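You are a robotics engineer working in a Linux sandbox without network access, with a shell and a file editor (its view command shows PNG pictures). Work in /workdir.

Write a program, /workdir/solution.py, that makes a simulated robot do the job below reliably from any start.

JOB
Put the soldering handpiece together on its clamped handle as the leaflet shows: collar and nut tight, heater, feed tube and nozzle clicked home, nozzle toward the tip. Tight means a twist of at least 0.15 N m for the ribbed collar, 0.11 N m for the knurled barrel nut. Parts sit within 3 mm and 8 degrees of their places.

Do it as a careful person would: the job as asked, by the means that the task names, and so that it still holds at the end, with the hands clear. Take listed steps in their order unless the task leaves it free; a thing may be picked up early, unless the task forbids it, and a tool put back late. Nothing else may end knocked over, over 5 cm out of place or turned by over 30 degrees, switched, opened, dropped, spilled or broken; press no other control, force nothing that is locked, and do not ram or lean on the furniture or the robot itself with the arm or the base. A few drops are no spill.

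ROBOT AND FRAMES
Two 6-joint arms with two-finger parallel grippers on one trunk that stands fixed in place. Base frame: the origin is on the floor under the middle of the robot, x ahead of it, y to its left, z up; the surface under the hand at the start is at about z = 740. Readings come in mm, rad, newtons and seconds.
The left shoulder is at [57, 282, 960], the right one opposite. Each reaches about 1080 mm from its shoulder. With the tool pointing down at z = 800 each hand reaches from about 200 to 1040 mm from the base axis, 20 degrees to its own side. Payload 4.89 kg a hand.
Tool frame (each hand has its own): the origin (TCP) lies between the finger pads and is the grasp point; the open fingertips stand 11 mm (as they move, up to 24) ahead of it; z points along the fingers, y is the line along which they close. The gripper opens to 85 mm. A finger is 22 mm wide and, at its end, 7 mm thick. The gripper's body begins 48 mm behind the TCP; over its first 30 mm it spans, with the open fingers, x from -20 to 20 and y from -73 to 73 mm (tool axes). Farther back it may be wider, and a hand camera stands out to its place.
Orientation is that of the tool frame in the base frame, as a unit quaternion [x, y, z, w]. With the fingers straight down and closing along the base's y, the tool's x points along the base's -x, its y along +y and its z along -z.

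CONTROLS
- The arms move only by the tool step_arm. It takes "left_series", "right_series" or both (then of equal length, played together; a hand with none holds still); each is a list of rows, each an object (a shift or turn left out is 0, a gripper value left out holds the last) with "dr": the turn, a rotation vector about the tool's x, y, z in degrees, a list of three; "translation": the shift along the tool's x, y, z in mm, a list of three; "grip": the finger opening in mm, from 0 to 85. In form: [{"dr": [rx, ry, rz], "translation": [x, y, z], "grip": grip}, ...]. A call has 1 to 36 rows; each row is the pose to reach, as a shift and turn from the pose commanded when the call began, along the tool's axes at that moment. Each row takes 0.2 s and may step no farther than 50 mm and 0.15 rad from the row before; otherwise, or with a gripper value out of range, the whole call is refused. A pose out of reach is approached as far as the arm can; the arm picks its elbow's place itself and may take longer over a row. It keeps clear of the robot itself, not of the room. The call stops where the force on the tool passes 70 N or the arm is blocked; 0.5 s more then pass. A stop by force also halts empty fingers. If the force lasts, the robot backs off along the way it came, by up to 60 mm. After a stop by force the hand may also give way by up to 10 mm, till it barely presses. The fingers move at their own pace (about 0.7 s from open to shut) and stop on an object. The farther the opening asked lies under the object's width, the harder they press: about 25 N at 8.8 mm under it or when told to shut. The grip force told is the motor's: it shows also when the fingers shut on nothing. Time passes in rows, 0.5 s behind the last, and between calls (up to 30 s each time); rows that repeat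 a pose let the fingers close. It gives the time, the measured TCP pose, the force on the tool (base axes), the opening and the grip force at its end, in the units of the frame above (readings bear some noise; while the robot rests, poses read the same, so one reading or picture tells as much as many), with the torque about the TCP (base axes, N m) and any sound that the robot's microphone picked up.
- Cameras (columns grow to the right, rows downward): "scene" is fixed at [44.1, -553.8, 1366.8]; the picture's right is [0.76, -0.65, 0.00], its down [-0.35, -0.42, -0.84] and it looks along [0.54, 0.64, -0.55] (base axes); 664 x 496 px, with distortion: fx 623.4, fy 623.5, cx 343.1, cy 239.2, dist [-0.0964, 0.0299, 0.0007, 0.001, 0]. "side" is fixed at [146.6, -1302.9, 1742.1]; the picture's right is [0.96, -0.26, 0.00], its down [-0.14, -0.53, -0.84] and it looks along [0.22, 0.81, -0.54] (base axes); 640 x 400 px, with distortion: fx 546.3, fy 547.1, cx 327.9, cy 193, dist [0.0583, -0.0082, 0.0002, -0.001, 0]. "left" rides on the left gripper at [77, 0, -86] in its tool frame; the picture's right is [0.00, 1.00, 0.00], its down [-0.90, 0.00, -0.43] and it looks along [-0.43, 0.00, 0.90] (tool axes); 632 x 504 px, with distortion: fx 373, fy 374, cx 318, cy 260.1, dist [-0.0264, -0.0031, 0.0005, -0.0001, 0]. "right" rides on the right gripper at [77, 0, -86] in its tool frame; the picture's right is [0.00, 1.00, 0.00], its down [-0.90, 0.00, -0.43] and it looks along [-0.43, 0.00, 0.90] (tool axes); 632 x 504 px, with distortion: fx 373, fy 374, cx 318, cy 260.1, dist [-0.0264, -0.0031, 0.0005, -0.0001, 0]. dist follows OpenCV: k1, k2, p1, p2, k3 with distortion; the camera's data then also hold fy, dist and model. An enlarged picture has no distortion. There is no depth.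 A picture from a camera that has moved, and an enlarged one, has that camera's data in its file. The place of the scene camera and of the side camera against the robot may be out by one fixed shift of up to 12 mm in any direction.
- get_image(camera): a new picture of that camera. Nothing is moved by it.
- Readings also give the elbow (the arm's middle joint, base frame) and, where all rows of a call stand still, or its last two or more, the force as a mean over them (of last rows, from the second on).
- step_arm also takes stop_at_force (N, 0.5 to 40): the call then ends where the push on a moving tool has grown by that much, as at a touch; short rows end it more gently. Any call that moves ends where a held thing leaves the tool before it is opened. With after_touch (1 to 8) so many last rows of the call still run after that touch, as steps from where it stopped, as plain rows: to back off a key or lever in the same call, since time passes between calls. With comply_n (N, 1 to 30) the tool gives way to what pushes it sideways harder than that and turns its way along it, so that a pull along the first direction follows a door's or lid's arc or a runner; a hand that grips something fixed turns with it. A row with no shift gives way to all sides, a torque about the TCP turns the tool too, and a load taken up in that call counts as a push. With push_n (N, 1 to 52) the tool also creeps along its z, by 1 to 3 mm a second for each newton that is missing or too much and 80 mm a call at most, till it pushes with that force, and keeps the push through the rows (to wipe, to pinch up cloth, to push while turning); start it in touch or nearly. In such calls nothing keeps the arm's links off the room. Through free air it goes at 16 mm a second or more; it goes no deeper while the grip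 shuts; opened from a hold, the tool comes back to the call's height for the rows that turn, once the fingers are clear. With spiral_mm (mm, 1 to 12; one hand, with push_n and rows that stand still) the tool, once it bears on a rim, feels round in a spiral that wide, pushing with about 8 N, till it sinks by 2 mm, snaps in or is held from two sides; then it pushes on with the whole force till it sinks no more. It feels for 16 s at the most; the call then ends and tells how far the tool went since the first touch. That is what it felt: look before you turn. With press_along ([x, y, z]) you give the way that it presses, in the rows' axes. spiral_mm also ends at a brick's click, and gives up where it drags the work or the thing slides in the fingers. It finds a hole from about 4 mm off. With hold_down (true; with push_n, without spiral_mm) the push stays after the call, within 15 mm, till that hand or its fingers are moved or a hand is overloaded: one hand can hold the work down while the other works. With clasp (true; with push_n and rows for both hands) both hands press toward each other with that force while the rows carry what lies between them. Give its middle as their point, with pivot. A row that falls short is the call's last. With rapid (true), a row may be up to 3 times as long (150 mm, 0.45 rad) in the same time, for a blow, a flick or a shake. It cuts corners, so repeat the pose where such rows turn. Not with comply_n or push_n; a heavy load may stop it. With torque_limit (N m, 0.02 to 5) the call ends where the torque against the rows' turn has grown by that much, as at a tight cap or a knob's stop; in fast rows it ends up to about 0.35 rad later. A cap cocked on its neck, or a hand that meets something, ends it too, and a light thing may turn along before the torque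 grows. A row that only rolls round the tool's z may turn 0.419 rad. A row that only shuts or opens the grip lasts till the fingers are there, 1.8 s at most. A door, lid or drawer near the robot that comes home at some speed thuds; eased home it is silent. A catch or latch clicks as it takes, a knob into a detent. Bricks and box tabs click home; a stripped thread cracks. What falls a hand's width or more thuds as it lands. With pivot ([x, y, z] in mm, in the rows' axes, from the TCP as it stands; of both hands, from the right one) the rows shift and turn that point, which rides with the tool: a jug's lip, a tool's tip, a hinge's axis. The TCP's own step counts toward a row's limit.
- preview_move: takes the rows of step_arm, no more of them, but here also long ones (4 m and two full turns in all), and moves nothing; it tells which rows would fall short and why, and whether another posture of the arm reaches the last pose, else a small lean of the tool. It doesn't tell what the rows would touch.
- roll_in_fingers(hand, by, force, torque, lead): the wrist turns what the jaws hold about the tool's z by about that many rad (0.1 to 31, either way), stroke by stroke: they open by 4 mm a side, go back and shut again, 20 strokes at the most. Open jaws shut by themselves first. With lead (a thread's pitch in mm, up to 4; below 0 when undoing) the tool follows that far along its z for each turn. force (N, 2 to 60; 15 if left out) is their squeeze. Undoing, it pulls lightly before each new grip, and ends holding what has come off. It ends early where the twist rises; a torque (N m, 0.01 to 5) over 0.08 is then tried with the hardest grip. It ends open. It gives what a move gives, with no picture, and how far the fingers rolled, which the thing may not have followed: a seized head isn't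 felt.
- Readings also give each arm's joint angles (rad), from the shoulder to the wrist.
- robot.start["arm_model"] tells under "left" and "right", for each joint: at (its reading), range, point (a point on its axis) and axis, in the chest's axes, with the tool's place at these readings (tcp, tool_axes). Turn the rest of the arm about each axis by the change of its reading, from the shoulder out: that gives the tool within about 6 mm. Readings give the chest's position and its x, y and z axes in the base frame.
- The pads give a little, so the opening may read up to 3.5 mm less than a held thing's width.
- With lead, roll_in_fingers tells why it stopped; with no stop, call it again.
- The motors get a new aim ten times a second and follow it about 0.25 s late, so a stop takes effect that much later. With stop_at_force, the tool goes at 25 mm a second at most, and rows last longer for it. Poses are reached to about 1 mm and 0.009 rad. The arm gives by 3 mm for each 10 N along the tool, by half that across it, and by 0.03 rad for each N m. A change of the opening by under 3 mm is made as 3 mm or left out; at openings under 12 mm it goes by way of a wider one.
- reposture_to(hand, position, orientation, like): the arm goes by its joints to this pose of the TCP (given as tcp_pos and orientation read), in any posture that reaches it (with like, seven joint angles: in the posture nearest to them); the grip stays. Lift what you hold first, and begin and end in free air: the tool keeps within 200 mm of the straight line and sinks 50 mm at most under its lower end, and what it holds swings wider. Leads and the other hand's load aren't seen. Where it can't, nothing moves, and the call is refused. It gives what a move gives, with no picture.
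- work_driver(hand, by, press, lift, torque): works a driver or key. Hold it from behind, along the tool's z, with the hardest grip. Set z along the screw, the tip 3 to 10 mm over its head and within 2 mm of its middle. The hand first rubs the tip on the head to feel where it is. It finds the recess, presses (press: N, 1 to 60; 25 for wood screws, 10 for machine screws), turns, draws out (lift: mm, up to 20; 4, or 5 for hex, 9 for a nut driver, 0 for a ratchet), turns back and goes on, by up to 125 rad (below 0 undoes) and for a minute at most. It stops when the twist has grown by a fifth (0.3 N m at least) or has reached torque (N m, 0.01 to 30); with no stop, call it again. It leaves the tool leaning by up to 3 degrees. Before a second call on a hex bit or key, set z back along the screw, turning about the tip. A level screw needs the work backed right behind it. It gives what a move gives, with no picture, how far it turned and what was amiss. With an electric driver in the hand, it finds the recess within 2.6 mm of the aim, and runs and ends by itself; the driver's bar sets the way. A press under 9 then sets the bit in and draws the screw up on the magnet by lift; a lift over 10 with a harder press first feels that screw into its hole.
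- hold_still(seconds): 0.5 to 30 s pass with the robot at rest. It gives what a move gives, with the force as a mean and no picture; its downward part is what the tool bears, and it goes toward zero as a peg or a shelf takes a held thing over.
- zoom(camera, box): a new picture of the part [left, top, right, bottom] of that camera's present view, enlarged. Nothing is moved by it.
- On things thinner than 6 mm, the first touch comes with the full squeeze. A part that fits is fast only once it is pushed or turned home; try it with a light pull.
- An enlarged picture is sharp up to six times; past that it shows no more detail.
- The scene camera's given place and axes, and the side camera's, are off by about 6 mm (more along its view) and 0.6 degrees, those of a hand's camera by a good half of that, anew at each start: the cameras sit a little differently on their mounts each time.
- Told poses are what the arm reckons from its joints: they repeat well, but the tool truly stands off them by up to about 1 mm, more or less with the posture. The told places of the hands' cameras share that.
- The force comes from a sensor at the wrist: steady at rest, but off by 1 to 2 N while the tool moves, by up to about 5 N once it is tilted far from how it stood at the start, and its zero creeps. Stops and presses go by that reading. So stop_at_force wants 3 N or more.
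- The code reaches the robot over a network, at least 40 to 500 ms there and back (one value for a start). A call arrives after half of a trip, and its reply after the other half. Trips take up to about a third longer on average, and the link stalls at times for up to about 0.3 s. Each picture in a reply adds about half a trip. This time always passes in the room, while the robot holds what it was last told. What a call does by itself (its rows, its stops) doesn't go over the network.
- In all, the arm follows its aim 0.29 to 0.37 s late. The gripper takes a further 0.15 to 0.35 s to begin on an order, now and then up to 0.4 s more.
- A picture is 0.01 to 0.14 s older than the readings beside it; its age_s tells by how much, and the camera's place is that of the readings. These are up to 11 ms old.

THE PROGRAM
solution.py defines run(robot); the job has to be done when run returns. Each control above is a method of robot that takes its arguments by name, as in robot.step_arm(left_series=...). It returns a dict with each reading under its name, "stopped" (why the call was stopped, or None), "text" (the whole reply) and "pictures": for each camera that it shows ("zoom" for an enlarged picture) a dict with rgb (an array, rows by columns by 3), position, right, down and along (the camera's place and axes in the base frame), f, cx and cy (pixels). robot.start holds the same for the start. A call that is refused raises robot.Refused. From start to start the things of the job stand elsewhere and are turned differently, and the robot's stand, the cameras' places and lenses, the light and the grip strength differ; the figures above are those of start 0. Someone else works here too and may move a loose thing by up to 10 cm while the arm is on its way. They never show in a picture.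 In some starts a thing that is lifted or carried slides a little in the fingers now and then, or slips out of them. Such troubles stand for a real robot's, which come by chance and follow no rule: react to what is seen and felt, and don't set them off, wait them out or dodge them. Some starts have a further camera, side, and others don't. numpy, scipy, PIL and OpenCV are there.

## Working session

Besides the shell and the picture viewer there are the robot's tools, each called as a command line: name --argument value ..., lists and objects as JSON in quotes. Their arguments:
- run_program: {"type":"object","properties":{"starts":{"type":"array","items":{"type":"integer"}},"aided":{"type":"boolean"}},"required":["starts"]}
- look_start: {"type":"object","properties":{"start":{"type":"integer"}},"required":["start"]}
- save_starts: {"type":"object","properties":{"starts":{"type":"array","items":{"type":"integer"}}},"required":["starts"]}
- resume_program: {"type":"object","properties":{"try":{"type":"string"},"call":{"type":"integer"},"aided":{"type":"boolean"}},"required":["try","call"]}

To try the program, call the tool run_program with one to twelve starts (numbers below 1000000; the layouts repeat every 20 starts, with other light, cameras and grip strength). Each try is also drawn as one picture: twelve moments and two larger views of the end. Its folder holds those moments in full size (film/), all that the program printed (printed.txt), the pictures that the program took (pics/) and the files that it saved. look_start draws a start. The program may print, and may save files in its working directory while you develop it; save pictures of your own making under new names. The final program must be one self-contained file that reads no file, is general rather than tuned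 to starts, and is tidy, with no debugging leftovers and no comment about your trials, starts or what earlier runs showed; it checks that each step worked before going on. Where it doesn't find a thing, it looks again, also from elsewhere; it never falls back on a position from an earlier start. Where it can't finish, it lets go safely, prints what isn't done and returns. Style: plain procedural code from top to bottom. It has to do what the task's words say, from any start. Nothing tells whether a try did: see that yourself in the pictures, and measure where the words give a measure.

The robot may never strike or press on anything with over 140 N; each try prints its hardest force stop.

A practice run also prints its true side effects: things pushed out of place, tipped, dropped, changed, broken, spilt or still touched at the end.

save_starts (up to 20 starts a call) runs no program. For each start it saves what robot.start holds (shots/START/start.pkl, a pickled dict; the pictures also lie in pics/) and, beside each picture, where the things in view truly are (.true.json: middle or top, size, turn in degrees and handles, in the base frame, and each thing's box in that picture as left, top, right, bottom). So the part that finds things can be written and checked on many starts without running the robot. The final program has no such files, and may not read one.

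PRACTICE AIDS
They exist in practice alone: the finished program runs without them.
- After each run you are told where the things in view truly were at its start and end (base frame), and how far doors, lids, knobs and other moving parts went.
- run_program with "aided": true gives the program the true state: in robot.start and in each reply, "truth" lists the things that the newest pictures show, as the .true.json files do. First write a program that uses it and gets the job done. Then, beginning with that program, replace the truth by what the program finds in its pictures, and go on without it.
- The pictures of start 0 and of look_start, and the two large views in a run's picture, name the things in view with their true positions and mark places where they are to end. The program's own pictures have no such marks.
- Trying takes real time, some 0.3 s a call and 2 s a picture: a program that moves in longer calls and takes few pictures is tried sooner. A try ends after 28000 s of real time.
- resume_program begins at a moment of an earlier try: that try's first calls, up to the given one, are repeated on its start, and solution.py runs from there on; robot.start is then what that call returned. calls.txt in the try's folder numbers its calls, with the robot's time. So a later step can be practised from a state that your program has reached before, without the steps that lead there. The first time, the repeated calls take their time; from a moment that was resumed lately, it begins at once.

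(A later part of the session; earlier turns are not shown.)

```bash
cd /workdir; grep -v "^   #" runs/030_start122/log.txt | cut -c1-150 | head -90
```

```text
watch right ahead 40 theirs -55 azimuth 50 [0.28 0.31 0.32 0.35 0.53] 27
examine tube 0.05 [ 0.46  0.03 -0.15] [-0.09  0.14 -0.37  0.15 -0.26 -0.  ] over -0.4
watch right ahead 40 theirs -55 azimuth 20 [0.28 0.31 0.32 0.35 0.53] 27
examine tube -0.02 [ 0.7  -0.09 -0.13] [-0.03  0.   -0.25  0.43  0.24  0.  ] over -0.2
examine tube 0.04 [ 0.75 -0.04 -0.18] [-0.1   0.26  0.15  0.63  0.17 -0.  ] over 13.1
examine tube -0.03 [ 0.68 -0.08 -0.2 ] [ 0.04 -0.03 -0.05  0.09 -0.    0.  ] over 26.9
       nozzle [ 626.11 -158.96  771.94] tilt 0 0.72 [ 0.02 -0.14 -0.38 -0.   -0.   -0.78]
       nozzle [ 626.11 -158.96  771.94] tilt 0 0.71 [-0.02 -0.16 -0.4  -0.    0.   -7.47]
       nozzle [ 626.11 -158.96  771.94] tilt 0 0.72 [-0.02 -0.17 -0.32 -0.    0.    5.74]
found nozzle 0.72 [ 626.08 -159.13  771.94] tilt 0
       tube [ 638.   -112.    779.87] tilt 0 0.31 [0.19 0.27 0.53 0.   0.   0.  ]
       tube [586.    28.   753.17] tilt 90 0.31 [ 0.75  0.86  1.15 -0.3  -0.   -1.81]
       tube [586.    32.   753.17] tilt 90 0.33 [ 0.57 -1.3   1.18  1.28 -0.01 -1.18]
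       tube [ 638.   -110.    779.87] tilt 0 0.31 [ 0.18 -1.21  0.54  0.   -0.    0.  ]
       tube [578.    28.   779.87] tilt 0 0.27 [-0.97  0.73  0.34 -0.   -0.   -0.01]
       tube [596.1   18.1  749.41] tilt 79 0.24 [-0.04 -0.38  0.06  0.18 -0.07  0.54]
       tube [596.77  12.17 755.51] tilt 117 0.23 [ 0.24  0.65 -0.83 -0.2  -0.01  0.26]
       tube [595.03  41.9  760.45] tilt 71 0.19 [-0.25  0.07  0.18  0.11 -0.03  0.4 ]
       tube [595.37  28.97 749.86] tilt 103 0.22 [ 0.25 -0.33 -0.44 -0.24  0.01  0.11]
       tube [592.5   55.7  748.25] tilt 82 0.20 [ 0.16 -0.17  0.21 -1.26 -0.12  1.01]
       tube [597.9   51.37 755.42] tilt 84 0.22 [ 0.32 -0.64  0.45  0.49 -0.04 -0.22]
       tube [596.06  17.72 749.69] tilt 101 0.21 [ 0.12  0.13 -0.28 -0.76  0.1  -0.27]
       tube [641.71 -99.81 748.81] tilt 100 0.20 [-0.14 -0.27 -0.53  0.29  0.07  1.06]
       tube [ 641.04 -125.47  747.42] tilt 84 0.18 [ 0.16  0.05 -0.24 -1.16 -0.01 -0.3 ]
       tube [ 648.98 -109.87  748.62] tilt 81 0.20 [ 0.27  0.22  0.57 -0.72  0.12  0.68]
       tube [ 647.71 -109.34  745.17] tilt 90 0.19 [ 0.17  0.09  0.13 -0.58 -0.1  -0.19]
       tube [ 643.64 -101.81  752.71] tilt 111 0.15 [-0.3  -0.15 -0.29 -0.61 -0.11 -0.12]
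       tube [ 649.24 -101.34  749.16] tilt 101 0.21 [ 0.01 -0.06  0.39  1.36 -0.2  -1.19]
       tube [ 649.25 -101.4   748.99] tilt 80 0.19 [ 0.22  0.06  0.2  -0.13  0.01 -0.05]
       nozzle [ 626.08 -159.13  771.94] tilt 0 0.72 [-0.05 -0.11 -0.25 -0.    0.    0.33]
found nozzle 0.72 [ 626.04 -159.24  771.94] tilt 0
       tube [ 638.   -112.    779.87] tilt 0 0.31 [ 0.21  0.23  0.63 -0.   -0.    0.  ]
       tube [576.    24.   779.87] tilt 0 0.35 [-2.47  0.26  0.07 -0.    0.   -0.  ]
       tube [586.    28.   753.17] tilt 90 0.31 [ 0.45  0.54  0.64 -0.78 -0.   -1.62]
       tube [586.    32.   753.17] tilt 90 0.33 [ 0.47 -1.5   1.09  1.26 -0.01 -1.14]
       tube [ 638.   -110.    779.87] tilt 0 0.31 [ 0.19 -1.07  0.59  0.    0.    0.  ]
       tube [556.13  23.66 757.9 ] tilt 103 0.14 [ 0.04  0.19  0.19 -0.23 -0.   -0.26]
       tube [556.27  23.99 758.61] tilt 105 0.13 [ 0.04 -0.05 -0.38  0.12 -0.1  -0.79]
       tube [563.4   28.32 761.47] tilt 69 0.18 [ 0.96 -1.25 -0.01 -0.8   0.33 -1.04]
       tube [556.47  23.39 758.25] tilt 104 0.17 [-0.04 -0.15  0.11 -0.25 -0.08 -0.93]
       tube [602.2   41.19 751.3 ] tilt 107 0.21 [-0.16 -0.14 -0.1  -1.06 -0.18 -0.06]
       tube [553.87  14.19 748.45] tilt 99 0.19 [-0.    0.22 -0.41 -0.13 -0.01  0.6 ]
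       tube [602.04  41.06 751.35] tilt 74 0.21 [-0.16  0.19 -0.29 -0.5  -0.04 -0.37]
       nozzle [ 626.04 -159.24  771.94] tilt 0 0.75 [-0.23  0.39 -0.05 -0.    0.   -0.17]
found nozzle 0.75 [ 625.8  -158.85  771.94] tilt 0
       tube [ 638.   -112.    779.87] tilt 0 0.31 [ 0.3   0.23  0.75  0.   -0.    0.  ]
       tube [576.    24.   779.87] tilt 0 0.35 [-2.47  0.26  0.07 -0.    0.   -0.  ]
       tube [586.    28.   753.17] tilt 90 0.31 [ 0.45  0.54  0.64 -0.78 -0.   -1.62]
       tube [586.    32.   753.17] tilt 90 0.33 [ 0.47 -1.5   1.09  1.26 -0.01 -1.14]
       tube [554.   270.   745.17] tilt 90 0.28 [ 0.16  1.03  0.81 -0.01 -0.26  0.26]
       tube [555.69 269.09 748.61] tilt 81 0.25 [ 0.04  0.2  -0.24 -0.01 -0.02 -0.22]
       tube [555.36 261.69 747.78] tilt 83 0.18 [ 0.21  0.16 -0.52 -0.09  0.69 -0.42]
       tube [552.82 269.43 750.58] tilt 76 0.21 [ 0.07 -0.04 -0.21  0.21 -1.27  1.37]
       tube [555.56 269.23 748.2 ] tilt 82 0.23 [-0.07  0.06  0.04  0.15 -1.18  1.07]
       tube [552.42 270.43 750.63] tilt 105 0.24 [ 0.19 -0.43 -0.44  0.07 -1.39 -0.18]
       tube [557.09 267.96 745.17] tilt 90 0.20 [-0.04  0.05  0.02  0.06 -0.32 -0.31]
       tube [555.73 269.29 748.82] tilt 99 0.23 [ 0.18 -0.06 -0.07  0.2  -2.12  0.73]
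Setback: the tube is not to be seen.
== snap setback_tube call 470 t 1188.1 cpu 77
watch left ahead -40 theirs 54 azimuth -20 [0.3  0.31 0.35 0.49 0.51] 22
examine tube 0.03 [-0.45  0.11 -1.24] [-0.01 -0.11 -0.28  0.14  0.06 -0.  ] over -0.3
watch left ahead -40 theirs 54 azimuth -10 [0.3  0.31 0.35 0.49 0.51] 22
examine tube 0.10 [-0.7   0.03 -0.92] [-0.04  0.18 -0.17  0.72 -0.13 -0.  ] over -0.2
examine tube 0.09 [-0.53  0.02 -0.99] [-0.05 -0.04  0.91  0.03  0.04  0.  ] over 13.9
examine tube 0.05 [-0.62  0.01 -1.04] [-0.09 -0.05  0.34  0.22 -0.06  0.  ] over 27.3
       nozzle [ 625.8  -158.85  771.94] tilt 0 0.71 [ 0.34 -0.16 -0.34 -0.    0.   -0.2 ]
       nozzle [ 625.8  -158.85  771.94] tilt 0 0.71 [ 0.34 -0.18 -0.4  -0.   -0.   -6.54]
       nozzle [ 625.8  -158.85  771.94] tilt 0 0.70 [ 0.32 -0.24 -0.29 -0.    0.    5.6 ]
found nozzle 0.71 [ 626.14 -159.01  771.94] tilt 0
       tube [ 638.   -112.    779.87] tilt 0 0.28 [ 0.19  0.    0.38  0.    0.   -0.  ]
       tube [ 638.   -110.    779.87] tilt 0 0.28 [ 0.04  0.26  0.06 -0.    0.    0.  ]
       tube [ 606.   -148.    753.17] tilt 90 0.25 [ 0.59 -0.08 -0.62  0.64 -1.08  1.69]
       tube [ 602.   -154.    745.17] tilt 90 0.29 [ 0.45 -0.37  1.09 -0.03  0.03 -0.85]
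       tube [610.   248.   779.87] tilt 0 0.23 [ 0.5   0.03 -0.04  0.   -0.   -0.03]
       tube [ 605.65 -157.84  749.91] tilt 103 0.69 [-0.09 -0.37  2.88  0.34 -0.23 -0.73]
       tube [ 605.58 -158.5   750.94] tilt 75 0.64 [ 0.18  0.68  0.39 -0.94  1.02 -0.62]
       tube [ 605.98 -158.1   749.53] tilt 102 0.69 [-0.4  -0.12  3.15  0.89 -1.06  1.12]
       tube [ 605.98 -157.84  750.55] tilt 76 0.64 [-0.1   0.12  0.58 -0.27  0.17  0.93]
       tube [ 605.51 -158.64  750.27] tilt 104 0.69 [ 0.05  0.34  2.55 -0.36  0.45 -0.67]
       tube [ 606.25 -158.17  750.18] tilt 77 0.64 [-0.42  0.41  1.43  0.37 -0.26 -0.72]
       tube [ 605.56 -158.29  750.43] tilt 77 0.64 [ 0.17  0.54  1.15  0.03 -0.04  0.  ]
found tube 0.69 [ 605.56 -158.29  750.43] tilt 103
Setback: there is no room to take the tube.
== snap setback_tube call 537 t 1311.3 cpu 196
watch right ahead 40 theirs -55 azimuth 50 [0.28 0.31 0.32 0.35 0.53] 27
examine tube 0.05 [ 0.44 -0.07 -0.12] [-0.19  0.15 -0.23  0.28  0.06  0.  ] over -0.2
watch right ahead 40 theirs -55 azimuth 20 [0.28 0.31 0.32 0.35 0.53] 27
examine tube -0.01 [ 0.56  0.07 -0.2 ] [-0.01 -0.05 -0.22 -0.2  -0.14  0.  ] over -0.2
examine tube 0.09 [ 0.63  0.06 -0.14] [-0.08  0.17  0.49  0.52  0.13  0.  ] over 13.5
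examine tube -0.03 [ 0.68  0.08 -0.19] [ 0.09 -0.14 -0.07  0.08 -0.06  0.  ] over 26.9
```

```bash
cd /workdir && ls src && wc -l src/*.py
```

```text
00_head.py
05_debug.py
10_geometry.py
20_parts.py
30_vision.py
40_motion.py
50_planning.py
60_finding.py
65_survey.py
70_handling.py
90_main.py
   10 src/00_head.py
   33 src/05_debug.py
  157 src/10_geometry.py
  121 src/20_parts.py
  220 src/30_vision.py
  209 src/40_motion.py
  273 src/50_planning.py
  150 src/60_finding.py
  248 src/65_survey.py
  325 src/70_handling.py
  176 src/90_main.py
 1922 total
```

```bash
cd /workdir && cat src/00_head.py src/10_geometry.py src/20_parts.py
```

```text
"""Assembles the soldering handpiece on its clamped handle."""
import functools
import itertools
import math

import cv2
import numpy as np
from scipy import fft
from scipy.optimize import least_squares
from scipy.spatial.transform import Rotation


# ---------------------------------------------------------------- frames

def frame(p=(0, 0, 0), R=None):
    T = np.eye(4)
    T[:3, 3] = p
    if R is not None:
        T[:3, :3] = R
    return T


def shift(x=0.0, y=0.0, z=0.0):
    return frame((x, y, z))


def turn(axis, degrees):
    return frame(R=Rotation.from_euler(axis, degrees, degrees=True).as_matrix())


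def nudge(x):
    """A small motion: a shift in mm and a rotation vector in degrees."""
    return frame(x[:3], Rotation.from_rotvec(np.radians(x[3:6])).as_matrix())


def inv(T):
    return frame(-T[:3, :3].T @ T[:3, 3], T[:3, :3].T)


def apply(T, points):
    return np.asarray(points, float) @ T[:3, :3].T + T[:3, 3]


def rotvec(T):
    return np.degrees(Rotation.from_matrix(T[:3, :3]).as_rotvec())


def heading(v):
    return math.degrees(math.atan2(v[1], v[0]))


def wrap(degrees):
    return (degrees + 180.0) % 360.0 - 180.0


def lean(T):
    """Angle between a frame's z axis and the vertical."""
    return math.degrees(math.acos(np.clip(T[2, 2], -1, 1)))


# ---------------------------------------------------------------- solids

def block(xs, ys, zs, at=None, drawn=True):
    return {'span': np.sort(np.array([xs, ys, zs], float)).T, 'drawn': drawn,
            'at': np.eye(4) if at is None else at}


def lathe(profile, at=None, drawn=True):
    """A turned solid from its closed (radius, height) profile."""
    profile = np.array(profile, float)
    radius, top, low = *profile.max(0), profile[:, 1].min()
    grid = np.zeros((int((top - low + 2) * 10), int((radius + 1) * 10)), np.uint8)
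    cv2.fillPoly(grid, [np.round((profile - (0, low - 1)) * 10).astype(np.int32)], 1)
    grid = cv2.erode(grid, np.ones((3, 3), np.uint8), borderType=cv2.BORDER_REPLICATE)
    return dict(block((-radius, radius), (-radius, radius), (low, top), at, drawn), profile=profile, grid=grid > 0)


def surface(body, gap):
    """Points all over a body's faces."""
    pieces = []
    for solid in body:
        if 'profile' in solid:
            ring = np.vstack([np.linspace(a, b, int(np.linalg.norm(b - a) / gap) + 2)
                              for a, b in zip(solid['profile'], np.roll(solid['profile'], -1, axis=0))])
            a = np.linspace(0, 2 * np.pi, int(2 * np.pi * ring[:, 0].max() / gap) + 4, endpoint=False)
            points = np.stack(np.broadcast_arrays(ring[:, :1] * np.cos(a), ring[:, :1] * np.sin(a), ring[:, 1:]), -1)
        else:
            ticks = [np.linspace(lo, hi, int((hi - lo) / gap) + 2) for lo, hi in solid['span'].T]
            points = np.vstack([np.stack(np.meshgrid(*ticks[:k], solid['span'][:, k], *ticks[k + 1:]), -1).reshape(-1, 3)
                                for k in range(3)])
        pieces.append(apply(solid['at'], points.reshape(-1, 3)))
    return np.vstack(pieces)


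def hides(solid, points, eye):
    """Which of the points the solid covers as seen from eye."""
    M = inv(solid['at'])
    p = apply(M, points)
    way = apply(M, eye) - p
    way = way / np.linalg.norm(way, axis=1, keepdims=True) + 1e-9
    a, b = (solid['span'][0] + 0.1 - p) / way, (solid['span'][1] - 0.1 - p) / way
    near, far = np.maximum(np.minimum(a, b).max(1), 0.3), np.maximum(a, b).min(1)
    hit = near < far
    if 'grid' in solid and hit.any():
        t = near[hit, None] + (far - near)[hit, None] * np.linspace(0, 1, 48) ** 1.5
        q = p[hit, None] + t[..., None] * way[hit, None]
        r = np.minimum(np.round(np.hypot(q[..., 0], q[..., 1]) * 10), solid['grid'].shape[1] - 1).astype(int)
        z = np.round((q[..., 2] - solid['span'][0, 2] + 1) * 10).astype(int)
        hit[hit] = solid['grid'][z, r].any(1)
    return hit


def segment(a, b, gap):
    a, b = np.array(a, float), np.array(b, float)
    length = np.linalg.norm(b - a)
    n = max(1, int(length / gap))
    t = (np.arange(n)[:, None] + 0.5) / n
    return np.hstack([a + t * (b - a), np.tile((b - a) / length, (n, 1))])


def solid_edges(solid, eye, gap):
    """Points with tangents along a solid's creases and its contour as seen from eye."""
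    pieces = []
    if 'profile' not in solid:
        lo, hi = solid['span']
        for k in range(3):
            for u, v in itertools.product((lo, hi), repeat=2):
                a = np.zeros(3)
                a[k], a[k - 1], a[k - 2] = lo[k], u[k - 1], v[k - 2]
                b = a.copy()
                b[k] = hi[k]
                pieces.append(segment(a, b, gap))
    else:
        e = apply(inv(solid['at']), eye)
        far, bearing = max(math.hypot(e[0], e[1]), 1e-6), math.atan2(e[1], e[0])
        profile = solid['profile']
        for (r0, z0), (r1, z1) in zip(profile, np.roll(profile, -1, axis=0)):
            if r0 > 0.4:
                a = np.linspace(0, 2 * np.pi, max(12, int(2 * np.pi * r0 / gap)), endpoint=False)
                pieces.append(np.stack([r0 * np.cos(a), r0 * np.sin(a), z0 + 0 * a,
                                        -np.sin(a), np.cos(a), 0 * a], 1))
            if z1 - z0 > 0.9 and r0 + r1 > 0:
                c = (r0 + (r1 - r0) / (z1 - z0) * (e[2] - z0)) / far
                for a in ((bearing - math.acos(c), bearing + math.acos(c)) if abs(c) < 1 else ()):
                    pieces.append(segment((r0 * math.cos(a), r0 * math.sin(a), z0),
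                                          (r1 * math.cos(a), r1 * math.sin(a), z1), gap))
    e = np.vstack(pieces)
    return np.hstack([apply(solid['at'], e[:, :3]), e[:, 3:] @ solid['at'][:3, :3].T])


def outline(body, T, hiders=(), gap=0.8):
    """The visible edges of a body; T and the hiders' frames lead into the camera's frame."""
    e = np.vstack([solid_edges(s, inv(T)[:3, 3], gap) for s in body if s['drawn']])
    for other, U in [(body, T)] + list(hiders):
        for solid in other:
            e = e[~hides(solid, apply(inv(U) @ T, e[:, :3]), inv(U)[:3, 3])]
    return e


def contour(body, T, hiders=(), gap=0.8):
    """The visible edges along a body's silhouette, with every fourth of the others."""
    edges, eye = outline(body, T, hiders, gap), inv(T)[:3, 3]
    way = (edges[:, :3] - eye) / np.linalg.norm(edges[:, :3] - eye, axis=1, keepdims=True)
    aside = np.cross(way, edges[:, 3:])
    aside *= 0.4 / (np.linalg.norm(aside, axis=1, keepdims=True) + 1e-9)
    covered = [np.any([hides(solid, edges[:, :3] + 100 * way + s * aside, eye) for solid in body], axis=0) for s in (-1, 1)]
    return edges[~np.all(covered, axis=0) | (np.arange(len(edges)) % 4 == 0)]


# ---------------------------------------------------------------- the kit
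# Parts have their origin at the middle of their lower end, z up as they sit on the handle.
# The handle's origin is on the table, with the lugs toward -y.

SHOULDER, NECK_TOP, EYE, PLATE = 112.0, 130.0, 28.0, 8.0
# A part that clicks begins to resist less than this far over its seat.
SNAP_REACH = 5.7

HANDLE = ([lathe([(0, 91), (10, 91), (17, 106), (17, SHOULDER), (7.6, SHOULDER), (7.6, NECK_TOP), (6, NECK_TOP),
                  (5.2, 129), (5.2, 116), (0, 116)]),
           lathe([(0, PLATE), (12, PLATE), (12, 91), (0, 91)], drawn=False)]
          + [block((5 * s, 8 * s), (-14.8, -11.8), (SHOULDER, 117)) for s in (-1, 1)])
CLAMP = ([block((-39, 39), (-54, 54), (0, PLATE))]
         + [block((11 * s, 25.5 * s), (-25.5, 25.5), (PLATE, 47), drawn=False) for s in (-1, 1)]
         + [block((-31, 28), (-22, 22), (20, 36), drawn=False)]
         + [lathe([(0, PLATE), (3, PLATE), (3, 9.5), (0, 10)], shift(x, y)) for x in (-30, 30) for y in (-45, 45)])

SPOUT = shift(z=29.6) @ turn('y', 51.2)
BODIES = {
    'heater': [lathe([(0, 0), (4.5, 0), (5, 0.5), (5, 19.5), (4.5, 20), (2.5, 20), (2.5, 77.5), (2, 78), (0, 78)])],
    'bracket': [lathe([(8.3, 0.6), (8.9, 0), (11.1, 0), (11.5, 0.4), (11.5, 7.4), (11.1, 7.8), (8.3, 7.8)]),
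                lathe([(2.7, 0), (6.5, 0), (6.5, 7.4), (6.1, 7.8), (3.5, 7.8), (2.7, 7)], shift(EYE)),
                block((10.4, 23), (-4.6, 4.6), (0, 7.8))],
    'collar': [lathe([(8.3, 1), (9.3, 0), (12.25, 0), (12.25, 17.3), (12, 17.3), (12, 19.7), (11.4, 20.3), (7.9, 20.3),
                      (7.9, 31.5), (7.2, 32.2), (3.1, 32.2), (3.1, 22), (8.3, 12)])],
    'spacer': [lathe([(2.8, 0.7), (3.5, 0), (4.07, 0), (4.5, 0.5), (4.5, 14.5), (4.07, 15), (2.8, 15)])],
    'tip': [lathe([(2.7, 0), (4.5, 0), (4.5, 31.4), (3.1, 32), (3.1, 41.6), (0.6, 56.5), (0, 56.5), (0, 31), (2.7, 31)])],
    'barrel': [lathe([(4.8, 0), (7.6, 0), (7.6, 1.25), (6.35, 1.25), (6.35, 49), (5.76, 49.5), (3.5, 49.5),
                      (3.5, 46.5), (4.8, 46.5)])],
    'nut': [lathe([(8.3, 0), (11.4, 0), (11.4, 14.4), (11.06, 14.8), (6.7, 14.8), (6.7, 9.6), (8.3, 9.6)])],
    'tube': [lathe([(0, 0), (2.4, 0), (2.4, 8), (5.1, 8), (5.1, 21.3), (4.6, 21.8), (2.4, 21.8), (2.4, 41.7), (5.1, 41.7),
                    (5.1, 55.1), (4.6, 55.6), (1.8, 55.6), (1.8, 62.6), (1, 63.6), (0, 63.6)])],
    'nozzle': [lathe([(2, 0), (5.1, 0), (5.1, 13.1), (4.6, 13.6), (1.58, 13.6), (1.58, 28), (0, 28), (0, 8), (2, 8)]),
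               lathe([(0, 2), (1.58, 2), (1.58, 27), (0, 27)], SPOUT)],
    'handle': HANDLE,
}
# From close by the spout's bright end shows best how the nozzle is turned, so there it counts several times.
SPOUT_END = 3 * [lathe([(0, 26.9), (1.58, 26.9), (1.58, 27), (0, 27)], SPOUT)]
CLOSE_UP = dict(BODIES, nozzle=BODIES['nozzle'] + SPOUT_END)


def rod(low, high, width, at=None, flat=False):
    """A hold: a stretch along z that the pads close on, from any side or, where it is flat, along y."""
    return {'stretch': (low, high), 'width': width, 'at': np.eye(4) if at is None else at, 'flat': flat}


def endwise(length):
    return rod(-2, 2.25, length, shift(z=length / 2) @ turn('y', 90) @ turn('z', 90), flat=True)


# seat: the part's place on the handle; holds: where the fingers may take it, the first for fitting it;
# mouths: what it passes on its way down, where, and how closely in line; thread: how far over its seat it
# comes to rest before it is screwed down; rests and leans: how it may stand or lie when loose, as (tilt, spin).
OVER_HEATER = ('heater', (0, 0, 78), 0.4)
STANDS, LIES, ON_ITS_HEAD = (0, 0), (90, 0), (180, 0)
PARTS = {
    'heater': dict(seat=shift(z=116), holds=[rod(22, 46, 5), rod(1, 19, 10), rod(50, 76, 5), endwise(78)],
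                   mouths=[('handle', (0, 0, NECK_TOP), 0.4)], clicks=True, rests=[STANDS, (91.5, 0)]),
    'bracket': dict(seat=shift(z=SHOULDER) @ turn('z', -90), keyed=True,
                    holds=[rod(0, 7.6, 23), rod(0, 7.6, 13, shift(EYE)), rod(0, 7.6, 46, shift(11.5) @ turn('z', 90), flat=True),
                           rod(-11, 11, 7.8, shift(11.5, 0, 3.9) @ turn('y', 90) @ turn('z', 90), flat=True)],
                    mouths=[('heater', (0, 0, 78), 1.5), ('handle', (0, 0, NECK_TOP), 0.4)],
                    rests=[STANDS, ON_ITS_HEAD, (90, 80), (90, -80)]),
    'collar': dict(seat=shift(z=120), holds=[rod(0.5, 17.5, 24.8), rod(22, 31, 15.6), endwise(32.2)],
                   mouths=[OVER_HEATER], twist=0.15, thread=4.7, brass=False, rests=[(110, 0), STANDS, LIES, ON_ITS_HEAD]),
    'spacer': dict(seat=shift(z=151.5), holds=[rod(6, 14.5, 9), rod(0.5, 9, 9), endwise(15)], mouths=[OVER_HEATER],
                   brass=True, rests=[STANDS, LIES, ON_ITS_HEAD]),
    'tip': dict(seat=shift(z=166.6), holds=[rod(16, 31, 9), rod(1, 16, 9), endwise(56.5)], mouths=[OVER_HEATER],
                rests=[STANDS, LIES]),
    'barrel': dict(seat=shift(z=151.5), holds=[rod(22, 44, 12.7), rod(3, 22, 12.7), rod(38, 49, 12.7), endwise(49.5)],
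                   mouths=[('tip', (0, 0, 56.5), 0.4)], rests=[STANDS, (91.5, 0), ON_ITS_HEAD]),
    'nut': dict(seat=shift(z=144), holds=[rod(3, 14.4, 23), rod(0.4, 9, 23), endwise(14.8)], twist=0.11, thread=4.0,
                mouths=[('tip', (0, 0, 56.5), 1.5), ('barrel', (0, 0, 49.5), 0.4)], brass=True,
                rests=[STANDS, LIES, ON_ITS_HEAD]),
    'tube': dict(seat=shift(0, -EYE, SHOULDER), holds=[rod(42, 55, 10.2), rod(8.3, 21, 10.2), endwise(63.6)],
                 mouths=[('bracket', (EYE, 0, 7.8), 0.4)], clicks=True, rests=[STANDS, LIES]),
    'nozzle': dict(seat=shift(0, -EYE, 168) @ turn('z', 90), holds=[rod(6, 13, 10.2), rod(0.5, 8, 10.2)],
                   mouths=[('tube', (0, 0, 63.6), 0.4)], clicks=True, keyed=True,
                   rests=[STANDS, (90, 80), (90, -80)], leans=[(120, 120), (120, -120), (130, 180), (70, 0)]),
}


# ---------------------------------------------------------------- the gripper

DOWN = turn('y', 180)
PALM = -48.0
# The gripper goes the last stretch to a grasp, and the first from it, along its fingers.
STANDOFF = 25.0


def fingertip(opening):
    """How far the fingertips stand ahead of the TCP."""
    return math.sqrt(57.1 ** 2 - (opening / 2 - 4.9) ** 2) - 33.2


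@functools.cache
def gripper(opening):
    y, tip = opening / 2, fingertip(opening)
    body = []
    for s in (-1, 1):
        body += [block((-11, 11), (s * y, s * (y + 7.5)), (tip - 37.5, tip)),
                 block((-8, 8), (s * (y + 7), s * (y + 15)), (tip - 40, tip - 3)),
                 block((-20, 20), (s * (y + 1), s * (y + 32)), (-62, tip - 38))]
    return body + [block((-21, 21), (-max(66, y + 32), max(66, y + 32)), (-95, PALM)),
                   block((-40, 40), (-42, 42), (-150, -78)),
                   block((40, 100), (-20, 20), (-130, -72)),
                   block((-60, -40), (-28, 28), (-118, -82))]


def shroud(opening):
    """The fingers and the palm, a little enlarged so that they also hide the edges right beside their own."""
    return [dict(solid, span=solid['span'] + [[-0.8], [0.8]]) for solid in gripper(round(opening))[:7]]


@functools.cache
def gripper_skin(opening):
    body = gripper(opening)
    points = np.vstack([surface(body[0:2] + body[3:5], 2.5), surface(body[2:3] + body[5:], 5)])
    return np.vstack([points, points[::3] - (0, 0, STANDOFF)])
```

```bash
cd /workdir && cat src/50_planning.py
```

```text
# ---------------------------------------------------------------- room to move, and grasps

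MAP_CORNER, MAP_SIZE = np.array([200, -600]), np.array([900, 1200])
# Room kept round the gripper, extra opening of the fingers, and what it costs to make do with that.
CLEARANCES = ((10, 14, 0.0), (5, 11, 0.4), (3, 8, 1.2), (2, 5, 3.0))
LINK_ROOM = 62


def cells(points):
    return tuple(np.clip(np.round(points[..., k] - MAP_CORNER[k]).astype(int), 0, MAP_SIZE[k] - 1) for k in (0, 1))


@functools.cache
def skin(name):
    return surface(HANDLE + CLAMP if name == 'handle' else BODIES[name], 0.8)


def middle(name):
    return np.array([0, 0, skin(name)[:, 2].max() / 2])


def relief(without=None):
    """Height maps of the bench, one cell to a mm, with everything grown sideways by each margin."""
    top = job['ground'].copy()
    points = np.vstack([apply(T, skin(name)) for name, T in job['things'].items() if name != without] + job['bumps'])
    np.maximum.at(top, cells(points), points[:, 2])
    return {m: cv2.dilate(top, np.ones((2 * m + 1,) * 2, np.uint8)) for m in [c[0] for c in CLEARANCES] + [LINK_ROOM]}


def clear(maps, frames, width, room=CLEARANCES[-1], every=23):
    """For each frame whether the gripper can be let straight down to it, going by so few of its points."""
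    points = gripper_skin(finger_gap(width, room))[::every] @ frames[:, :3, :3].transpose(0, 2, 1) + frames[:, None, :3, 3]
    return np.all(points[..., 2] > maps[room[0]][cells(points)] + 1.2, axis=1)


def finger_gap(width, room):
    return int(np.clip(round(width + room[1]), 13, 85))


def clearance(maps, T, width):
    """The cost and the finger opening for letting the gripper straight down to T, or None."""
    for room in CLEARANCES if clear(maps, T[None], width, every=7) else ():
        if clear(maps, T[None], width, room, 7) and clear(maps, T[None], width, room, 1):
            return room[2], finger_gap(width, room)
    return None


def links(hand, T):
    """Balls (x, y, z, radius) along the hand and arm with the tool at T, and what that posture costs; or None."""
    arm, z = job['arm'][hand], T[:3, 2]
    ahead = math.radians(arm_heading(hand, T))
    out, across = np.array([math.cos(ahead), math.sin(ahead), 0]), np.array([-math.sin(ahead), math.cos(ahead), 0])
    if abs(z @ across) > 0.9:
        return None
    pivot = ((0, 0, z @ out) - z[2] * out) / math.hypot(z @ out, z[2])
    wrist = apply(T, (0, 0, -arm['hand']))
    knuckle = wrist - arm['wrist'] * pivot
    end = knuckle - arm['offset'] * across
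    span = np.linalg.norm(end - arm['base'])
    roll = abs(math.degrees(math.atan2(pivot @ T[:3, 1], -pivot @ T[:3, 0])))
    if roll > 160 or not 170 < span < arm['upper'] + arm['fore'] - 30 or (end - arm['base']) @ out < 60:
        return None
    rise = (math.asin((end - arm['base'])[2] / span)
            + math.acos((arm['upper'] ** 2 + span ** 2 - arm['fore'] ** 2) / (2 * arm['upper'] * span)))
    elbow = arm['base'] + arm['upper'] * (math.cos(rise) * out + (0, 0, math.sin(rise)))
    points = np.vstack([apply(T, [(0, 0, 0), (0, 0, -50), (0, 0, -105), (77, 0, -95), (0, 0, -180)]),
                        wrist, knuckle, np.linspace(knuckle, end, 3)[1:], np.linspace(end, elbow, 6)[1:]])
    radii = [35, 70, 70, 35, 50] + [58] * (len(points) - 5)
    return np.column_stack([points, radii]), (roll / 130) ** 2 + max(0, span - 600) / 150


def posture(maps, hand, T, beside=()):
    """What it costs the arm to hold its tool at T, clear of the bench and of the other hand's poses; or None."""
    found = links(hand, T)
    if found is None:
        return None
    balls, cost = found
    arm = balls[4:]
    if np.any(arm[:, 2] - arm[:, 3] < maps[LINK_ROOM][cells(arm)] + 10) or arm[:, 1].max() > job['left_end'] - 95:
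        return None
    if arm[:, 0].max() > job['things']['handle'][0, 3] + 260:
        return None
    for theirs, _ in filter(None, (links(other(hand), U) for U in beside)):
        if (np.linalg.norm(balls[:, None, :3] - theirs[:, :3], axis=2) - balls[:, 3:] - theirs[:, 3]).min() < 18:
            return None
    return cost if links(hand, at_height(T, max(T[2, 3], job['table'] + 330))) else None


def visit(maps, hand, T):
    """What it costs an arm to come down to T from above while the other one is parked; or None."""
    beside = [parked(other(hand))]
    cost = posture(maps, hand, T, beside)
    return None if cost is None or posture(maps, hand, at_height(T, job['table'] + 300), beside) is None else cost


@functools.cache
def grasps(stretch, width, pitch):
    """Ways to lay the pads on a hold with the tool pitched so against it: (cost, the tool's frame in the hold's)."""
    (low, high), tip, found = stretch, fingertip(width), []
    axis = np.outer(np.arange(low, high, 0.25), (0, 0, 1))
    pitched = stance((0, 0, (low + high) / 2), 0, pitch)
    for aside, depth in itertools.product((0, -3, 3, -6, 6, -8, 8, -9.5, 9.5), [*np.arange(-1, 4, 0.5), *np.arange(4, 20, 1.5)]):
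        G = pitched @ shift(-aside, 0, depth - tip)
        q = apply(inv(G), axis)
        held = q[(np.abs(q[:, 0]) < 9.5) & (q[:, 2] < tip) & (q[:, 2] > tip - 30)]
        if len(held) >= 16 and held[:, 2].min() < tip - 1.4:
            lowest, bite = apply(G, [(-11, 0, tip), (11, 0, tip)])[:, 2].min(), tip - held[:, 2].min()
            found.append(((max(0, min(12, high - low) - len(held) / 4) / 4) ** 2 + (held[:, 0].mean() / 10) ** 2 + max(0, 3 - bite)
                          + ((tip - held[:, 2].mean() - 8) / 12) ** 2 + max(0, min(6, low + 3) - lowest) / 5, G))
    return sorted(found, key=lambda grasp: grasp[0])


def pinches(name, G, width):
    """Whether the gripper, shut to that width, would touch the part anywhere but at its hold."""
    p, slack = apply(inv(G), skin(name)[::5]), np.array([1.5, -0.4, 1.5])
    return any(np.all((p > s['span'][0] - slack) & (p < s['span'][1] + slack), axis=1).any() for s in gripper(width))


def slant(T):
    return 180 - lean(T)


def in_shadow(hand, goal, T):
    """Whether the handpiece stands between a part beside it and the camera of the tool at T."""
    axis, eye = ((U - goal)[:2, 3] for U in (job['things']['handle'], camera(hand, T)))
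    return 10 < np.linalg.norm(axis) < 40 and abs(wrap(heading(eye) - heading(axis))) < 13


def approaches(name, at, hold):
    """The ways to come at a hold from above, the cheapest first.

    Each is (cost, the part's frame, the turned hold's frame in that, the tool's rough frame in it, the pitch)."""
    keyed, level, found = PARTS[name].get('keyed'), heading(at[2]) if abs(at[2, 2]) < 0.98 else 0.0, []
    if not keyed:
        at, level = at @ turn('z', level), 0.0
    for spin, pitch in itertools.product((0, 180) if hold['flat'] else np.arange(0, 360, 15) + level,
                                         [*range(-180, 180, 10), -25, -15, 15, 25]):
        start, turned = (at, hold['at'] @ turn('z', spin)) if keyed or hold['flat'] else (at @ turn('z', spin), hold['at'])
        rough = turned @ stance((0, 0, np.mean(hold['stretch'])), 0, pitch) @ shift(z=-18)
        if abs((start @ rough)[2, 1]) < (0.4 if hold['flat'] else 0.2) and slant(start @ rough) < 56 and grasps(hold['stretch'], hold['width'], pitch):
            found.append(((slant(start @ rough) / 35) ** 2 + (pitch / 70) ** 2, start, turned, rough, pitch))
    return sorted(found, key=lambda way: way[0])


def plan(name, at, goals, maps, hold):
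    """The best way to carry a part by a hold from at to one of the goals, or None."""
    width, ends, best = hold['width'], {}, None
    for (cost, start, turned, rough, pitch), hand in itertools.product(approaches(name, at, hold), HANDS):
        cost, taking = cost + job['failures'].count(hand), visit(maps, hand, start @ rough)
        if taking is None or best and cost + taking > best['cost']:
            continue
        key = (hand, rough.tobytes())
        if key not in ends:
            costs = [(visit(maps, hand, g @ rough), g) for g in goals if slant(g @ rough) < 76]
            ends[key] = sorted([(c + 1.5 * in_shadow(hand, g, g @ rough), g) for c, g in costs if c is not None],
                               key=lambda c: c[0])[:6]
        if not ends[key]:
            continue
        grips, frames = (np.array(column) for column in zip(*grasps(hold['stretch'], width, pitch)))
        frames = turned @ frames
        fits = clear(maps, start @ frames, width)
        fits[fits] = np.any([clear(maps, goal @ frames[fits], width) for _, goal in ends[key]], axis=0)
        for total, G in zip(cost + taking + grips[fits], frames[fits]):
            if best and total + ends[key][0][0] > best['cost'] - 0.25:
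                break
            there = clearance(maps, start @ G, width)
            for setting, goal in ends[key] if there and not pinches(name, G, width) else ():
                here = clearance(maps, goal @ G, width)
                if here:
                    way = dict(cost=total + setting + there[0] + here[0] / 8, hand=hand, hold=hold, start=start, grasp=G,
                               goal=goal, open_to_take=there[1], open_to_leave=here[1])
                    best = min(best or way, way, key=lambda w: w['cost'])
                    break
    return best


def seat(name):
    return job['things']['handle'] @ PARTS[name]['seat']


def over_seat(name, T):
    """How far a part at T stands over where it comes to rest before any screwing."""
    return T[2, 3] - seat(name)[2, 3] - PARTS[name].get('thread', 0)


def on_guide(name, T):
    return np.linalg.norm((T - seat(name))[:2, 3]) < 3 and over_seat(name, T) > -10


def plan_fitting(name, at, maps):
    """A way to take a part to its seat, or to a little over it where it slides home by itself; or None."""
    spins = [0] if PARTS[name].get('keyed') else range(0, 360, 15)
    for lift in (0,) if PARTS[name].get('keyed') or PARTS[name].get('clicks') else (0, 8, 16):
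        goal = shift(z=PARTS[name].get('thread', 0) + lift) @ seat(name)
        way = plan(name, at, [goal @ turn('z', spin) for spin in spins], maps, PARTS[name]['holds'][0])
        if way:
            return way
    return None


def lying(name, tilt, spin=0):
    """A part's frame when it rests with that tilt on a top at height 0, its middle over the origin."""
    T = turn('y', tilt) @ turn('z', spin) @ frame(-middle(name))
    return shift(z=-apply(T, skin(name))[:, 2].min()) @ T


def on_free_patch(name, T, maps):
    """A part's frame, turned as T, on a free patch of the mat in front of the handle."""
    room = cv2.distanceTransform((maps[2] < job['table'] + 1).astype(np.uint8), cv2.DIST_L2, 5)
    x, y = job['things']['handle'][:2, 3] - (150, 0) - MAP_CORNER
    away = np.hypot(np.arange(MAP_SIZE[0])[:, None] - x, np.arange(MAP_SIZE[1]) - y)
    spot = np.unravel_index((np.minimum(room, 75) - 0.12 * away).argmax(), MAP_SIZE) + MAP_CORNER
    T = frame(R=T[:3, :3]) @ frame(-middle(name))
    return shift(*spot, job['table'] - apply(T, skin(name))[:, 2].min()) @ T


def in_the_open(name, T, maps):
    return [on_free_patch(name, turn('z', yaw) @ T, maps) for yaw in range(0, 360, 45)]


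def plan_shifting(name, at, goals, maps):
    """A way to carry a part to one of the goals on the mat, or to a little over it, by the first hold that will do; or None."""
    if not PARTS[name].get('keyed'):
        goals = goals + [goal @ turn('z', 180) for goal in goals]
    ways = (plan(name, at, [shift(z=lift) @ goal for goal in goals], maps, hold)
            for lift in (0, 16, 32) for hold in PARTS[name]['holds'] if goals)
    return next(filter(None, ways), None)


def plan_staging(name, at, maps):
    """A way to put a part where it can be fitted from, or else where it is one new grip away from that; or None."""
    way, good = None, []
    if name == 'nozzle' and not on_guide(name, at):
        # It is gripped anew best on the feed tube, however it is turned there.
        goals = [seat(name) @ turn('z', spin) for spin in range(30, 360, 30)]
        way = plan(name, at, [goal for goal in goals if plan_fitting(name, goal, maps)], maps, PARTS[name]['holds'][0])
    if name == 'bracket' and at[2, 2] < -0.7:
        # Stood on its eye with a lean, it falls right side up.
        good = in_the_open(name, turn('y', 65), maps)
        way = plan_shifting(name, at, good, maps)
    # The rests that are most like the way the part lies come first.
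    rests = sorted((lying(name, *rest) for rest in PARTS[name]['rests']),
                   key=lambda T: -(T[2, :3] @ at[2, :3] if PARTS[name].get('keyed') else -abs(lean(T) - lean(at))))
    for T in rests:
        if way is None:
            onward = [(plan_fitting(name, goal, maps), goal) for goal in in_the_open(name, T, maps)]
            goals = [goal for _, goal in sorted([(then['cost'], goal) for then, goal in onward if then], key=lambda c: c[0])]
            way = plan_shifting(name, at, goals[:3], maps) or plan_shifting(name, at, goals[3:], maps)
            good += goals
    return way or plan_shifting(name, at, [T for T in in_the_open(name, rests[0], maps) if plan_shifting(name, T, good, maps)], maps)


def plan_pushing(name, at, maps):
    """A hand and the two poses between which its shut fingers push a part toward more room; or None."""
    points, whole = apply(at, skin(name)[::5]), relief()
    crowding = cv2.GaussianBlur(np.minimum(maps[2] - job['table'], 60), (0, 0), 20)
    lanes = [frame((*points.mean(0)[:2], points[:, 2].min())) @ turn('z', bearing) for bearing in range(0, 360, 15)]
    for lane in sorted(lanes, key=lambda lane: crowding[cells(apply(lane, (50, 0, 0)))]):
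        blocked = [np.mean(points[:, 2] + 1 < maps[2][cells(points + far * lane[:3, 0])]) for far in range(0, 51, 10)]
        if max(blocked) > blocked[0] + 0.05:
            continue
        rear = apply(inv(lane), points)[:, 0].min() - 25
        for pitch, aside, yaw in itertools.product((0, 20, -20, 40), (0, 4, -4, 8, -8), range(0, 360, 30)):
            T = stance((0, aside, 0), yaw, pitch) @ shift(z=-fingertip(0))
            T = shift(z=2 - apply(T, gripper_skin(13))[:, 2].min()) @ T
            poses = np.array([lane @ shift(x) @ T for x in np.linspace(rear, 30, 8)])
            if clear(whole, poses[:1], 0, every=1) and clear(maps, poses, 0, every=1).all():
                for hand in HANDS:
                    if all(visit(maps, hand, T) is not None for T in poses[::7]):
                        return hand, poses[0], poses[-1]
    return None
```

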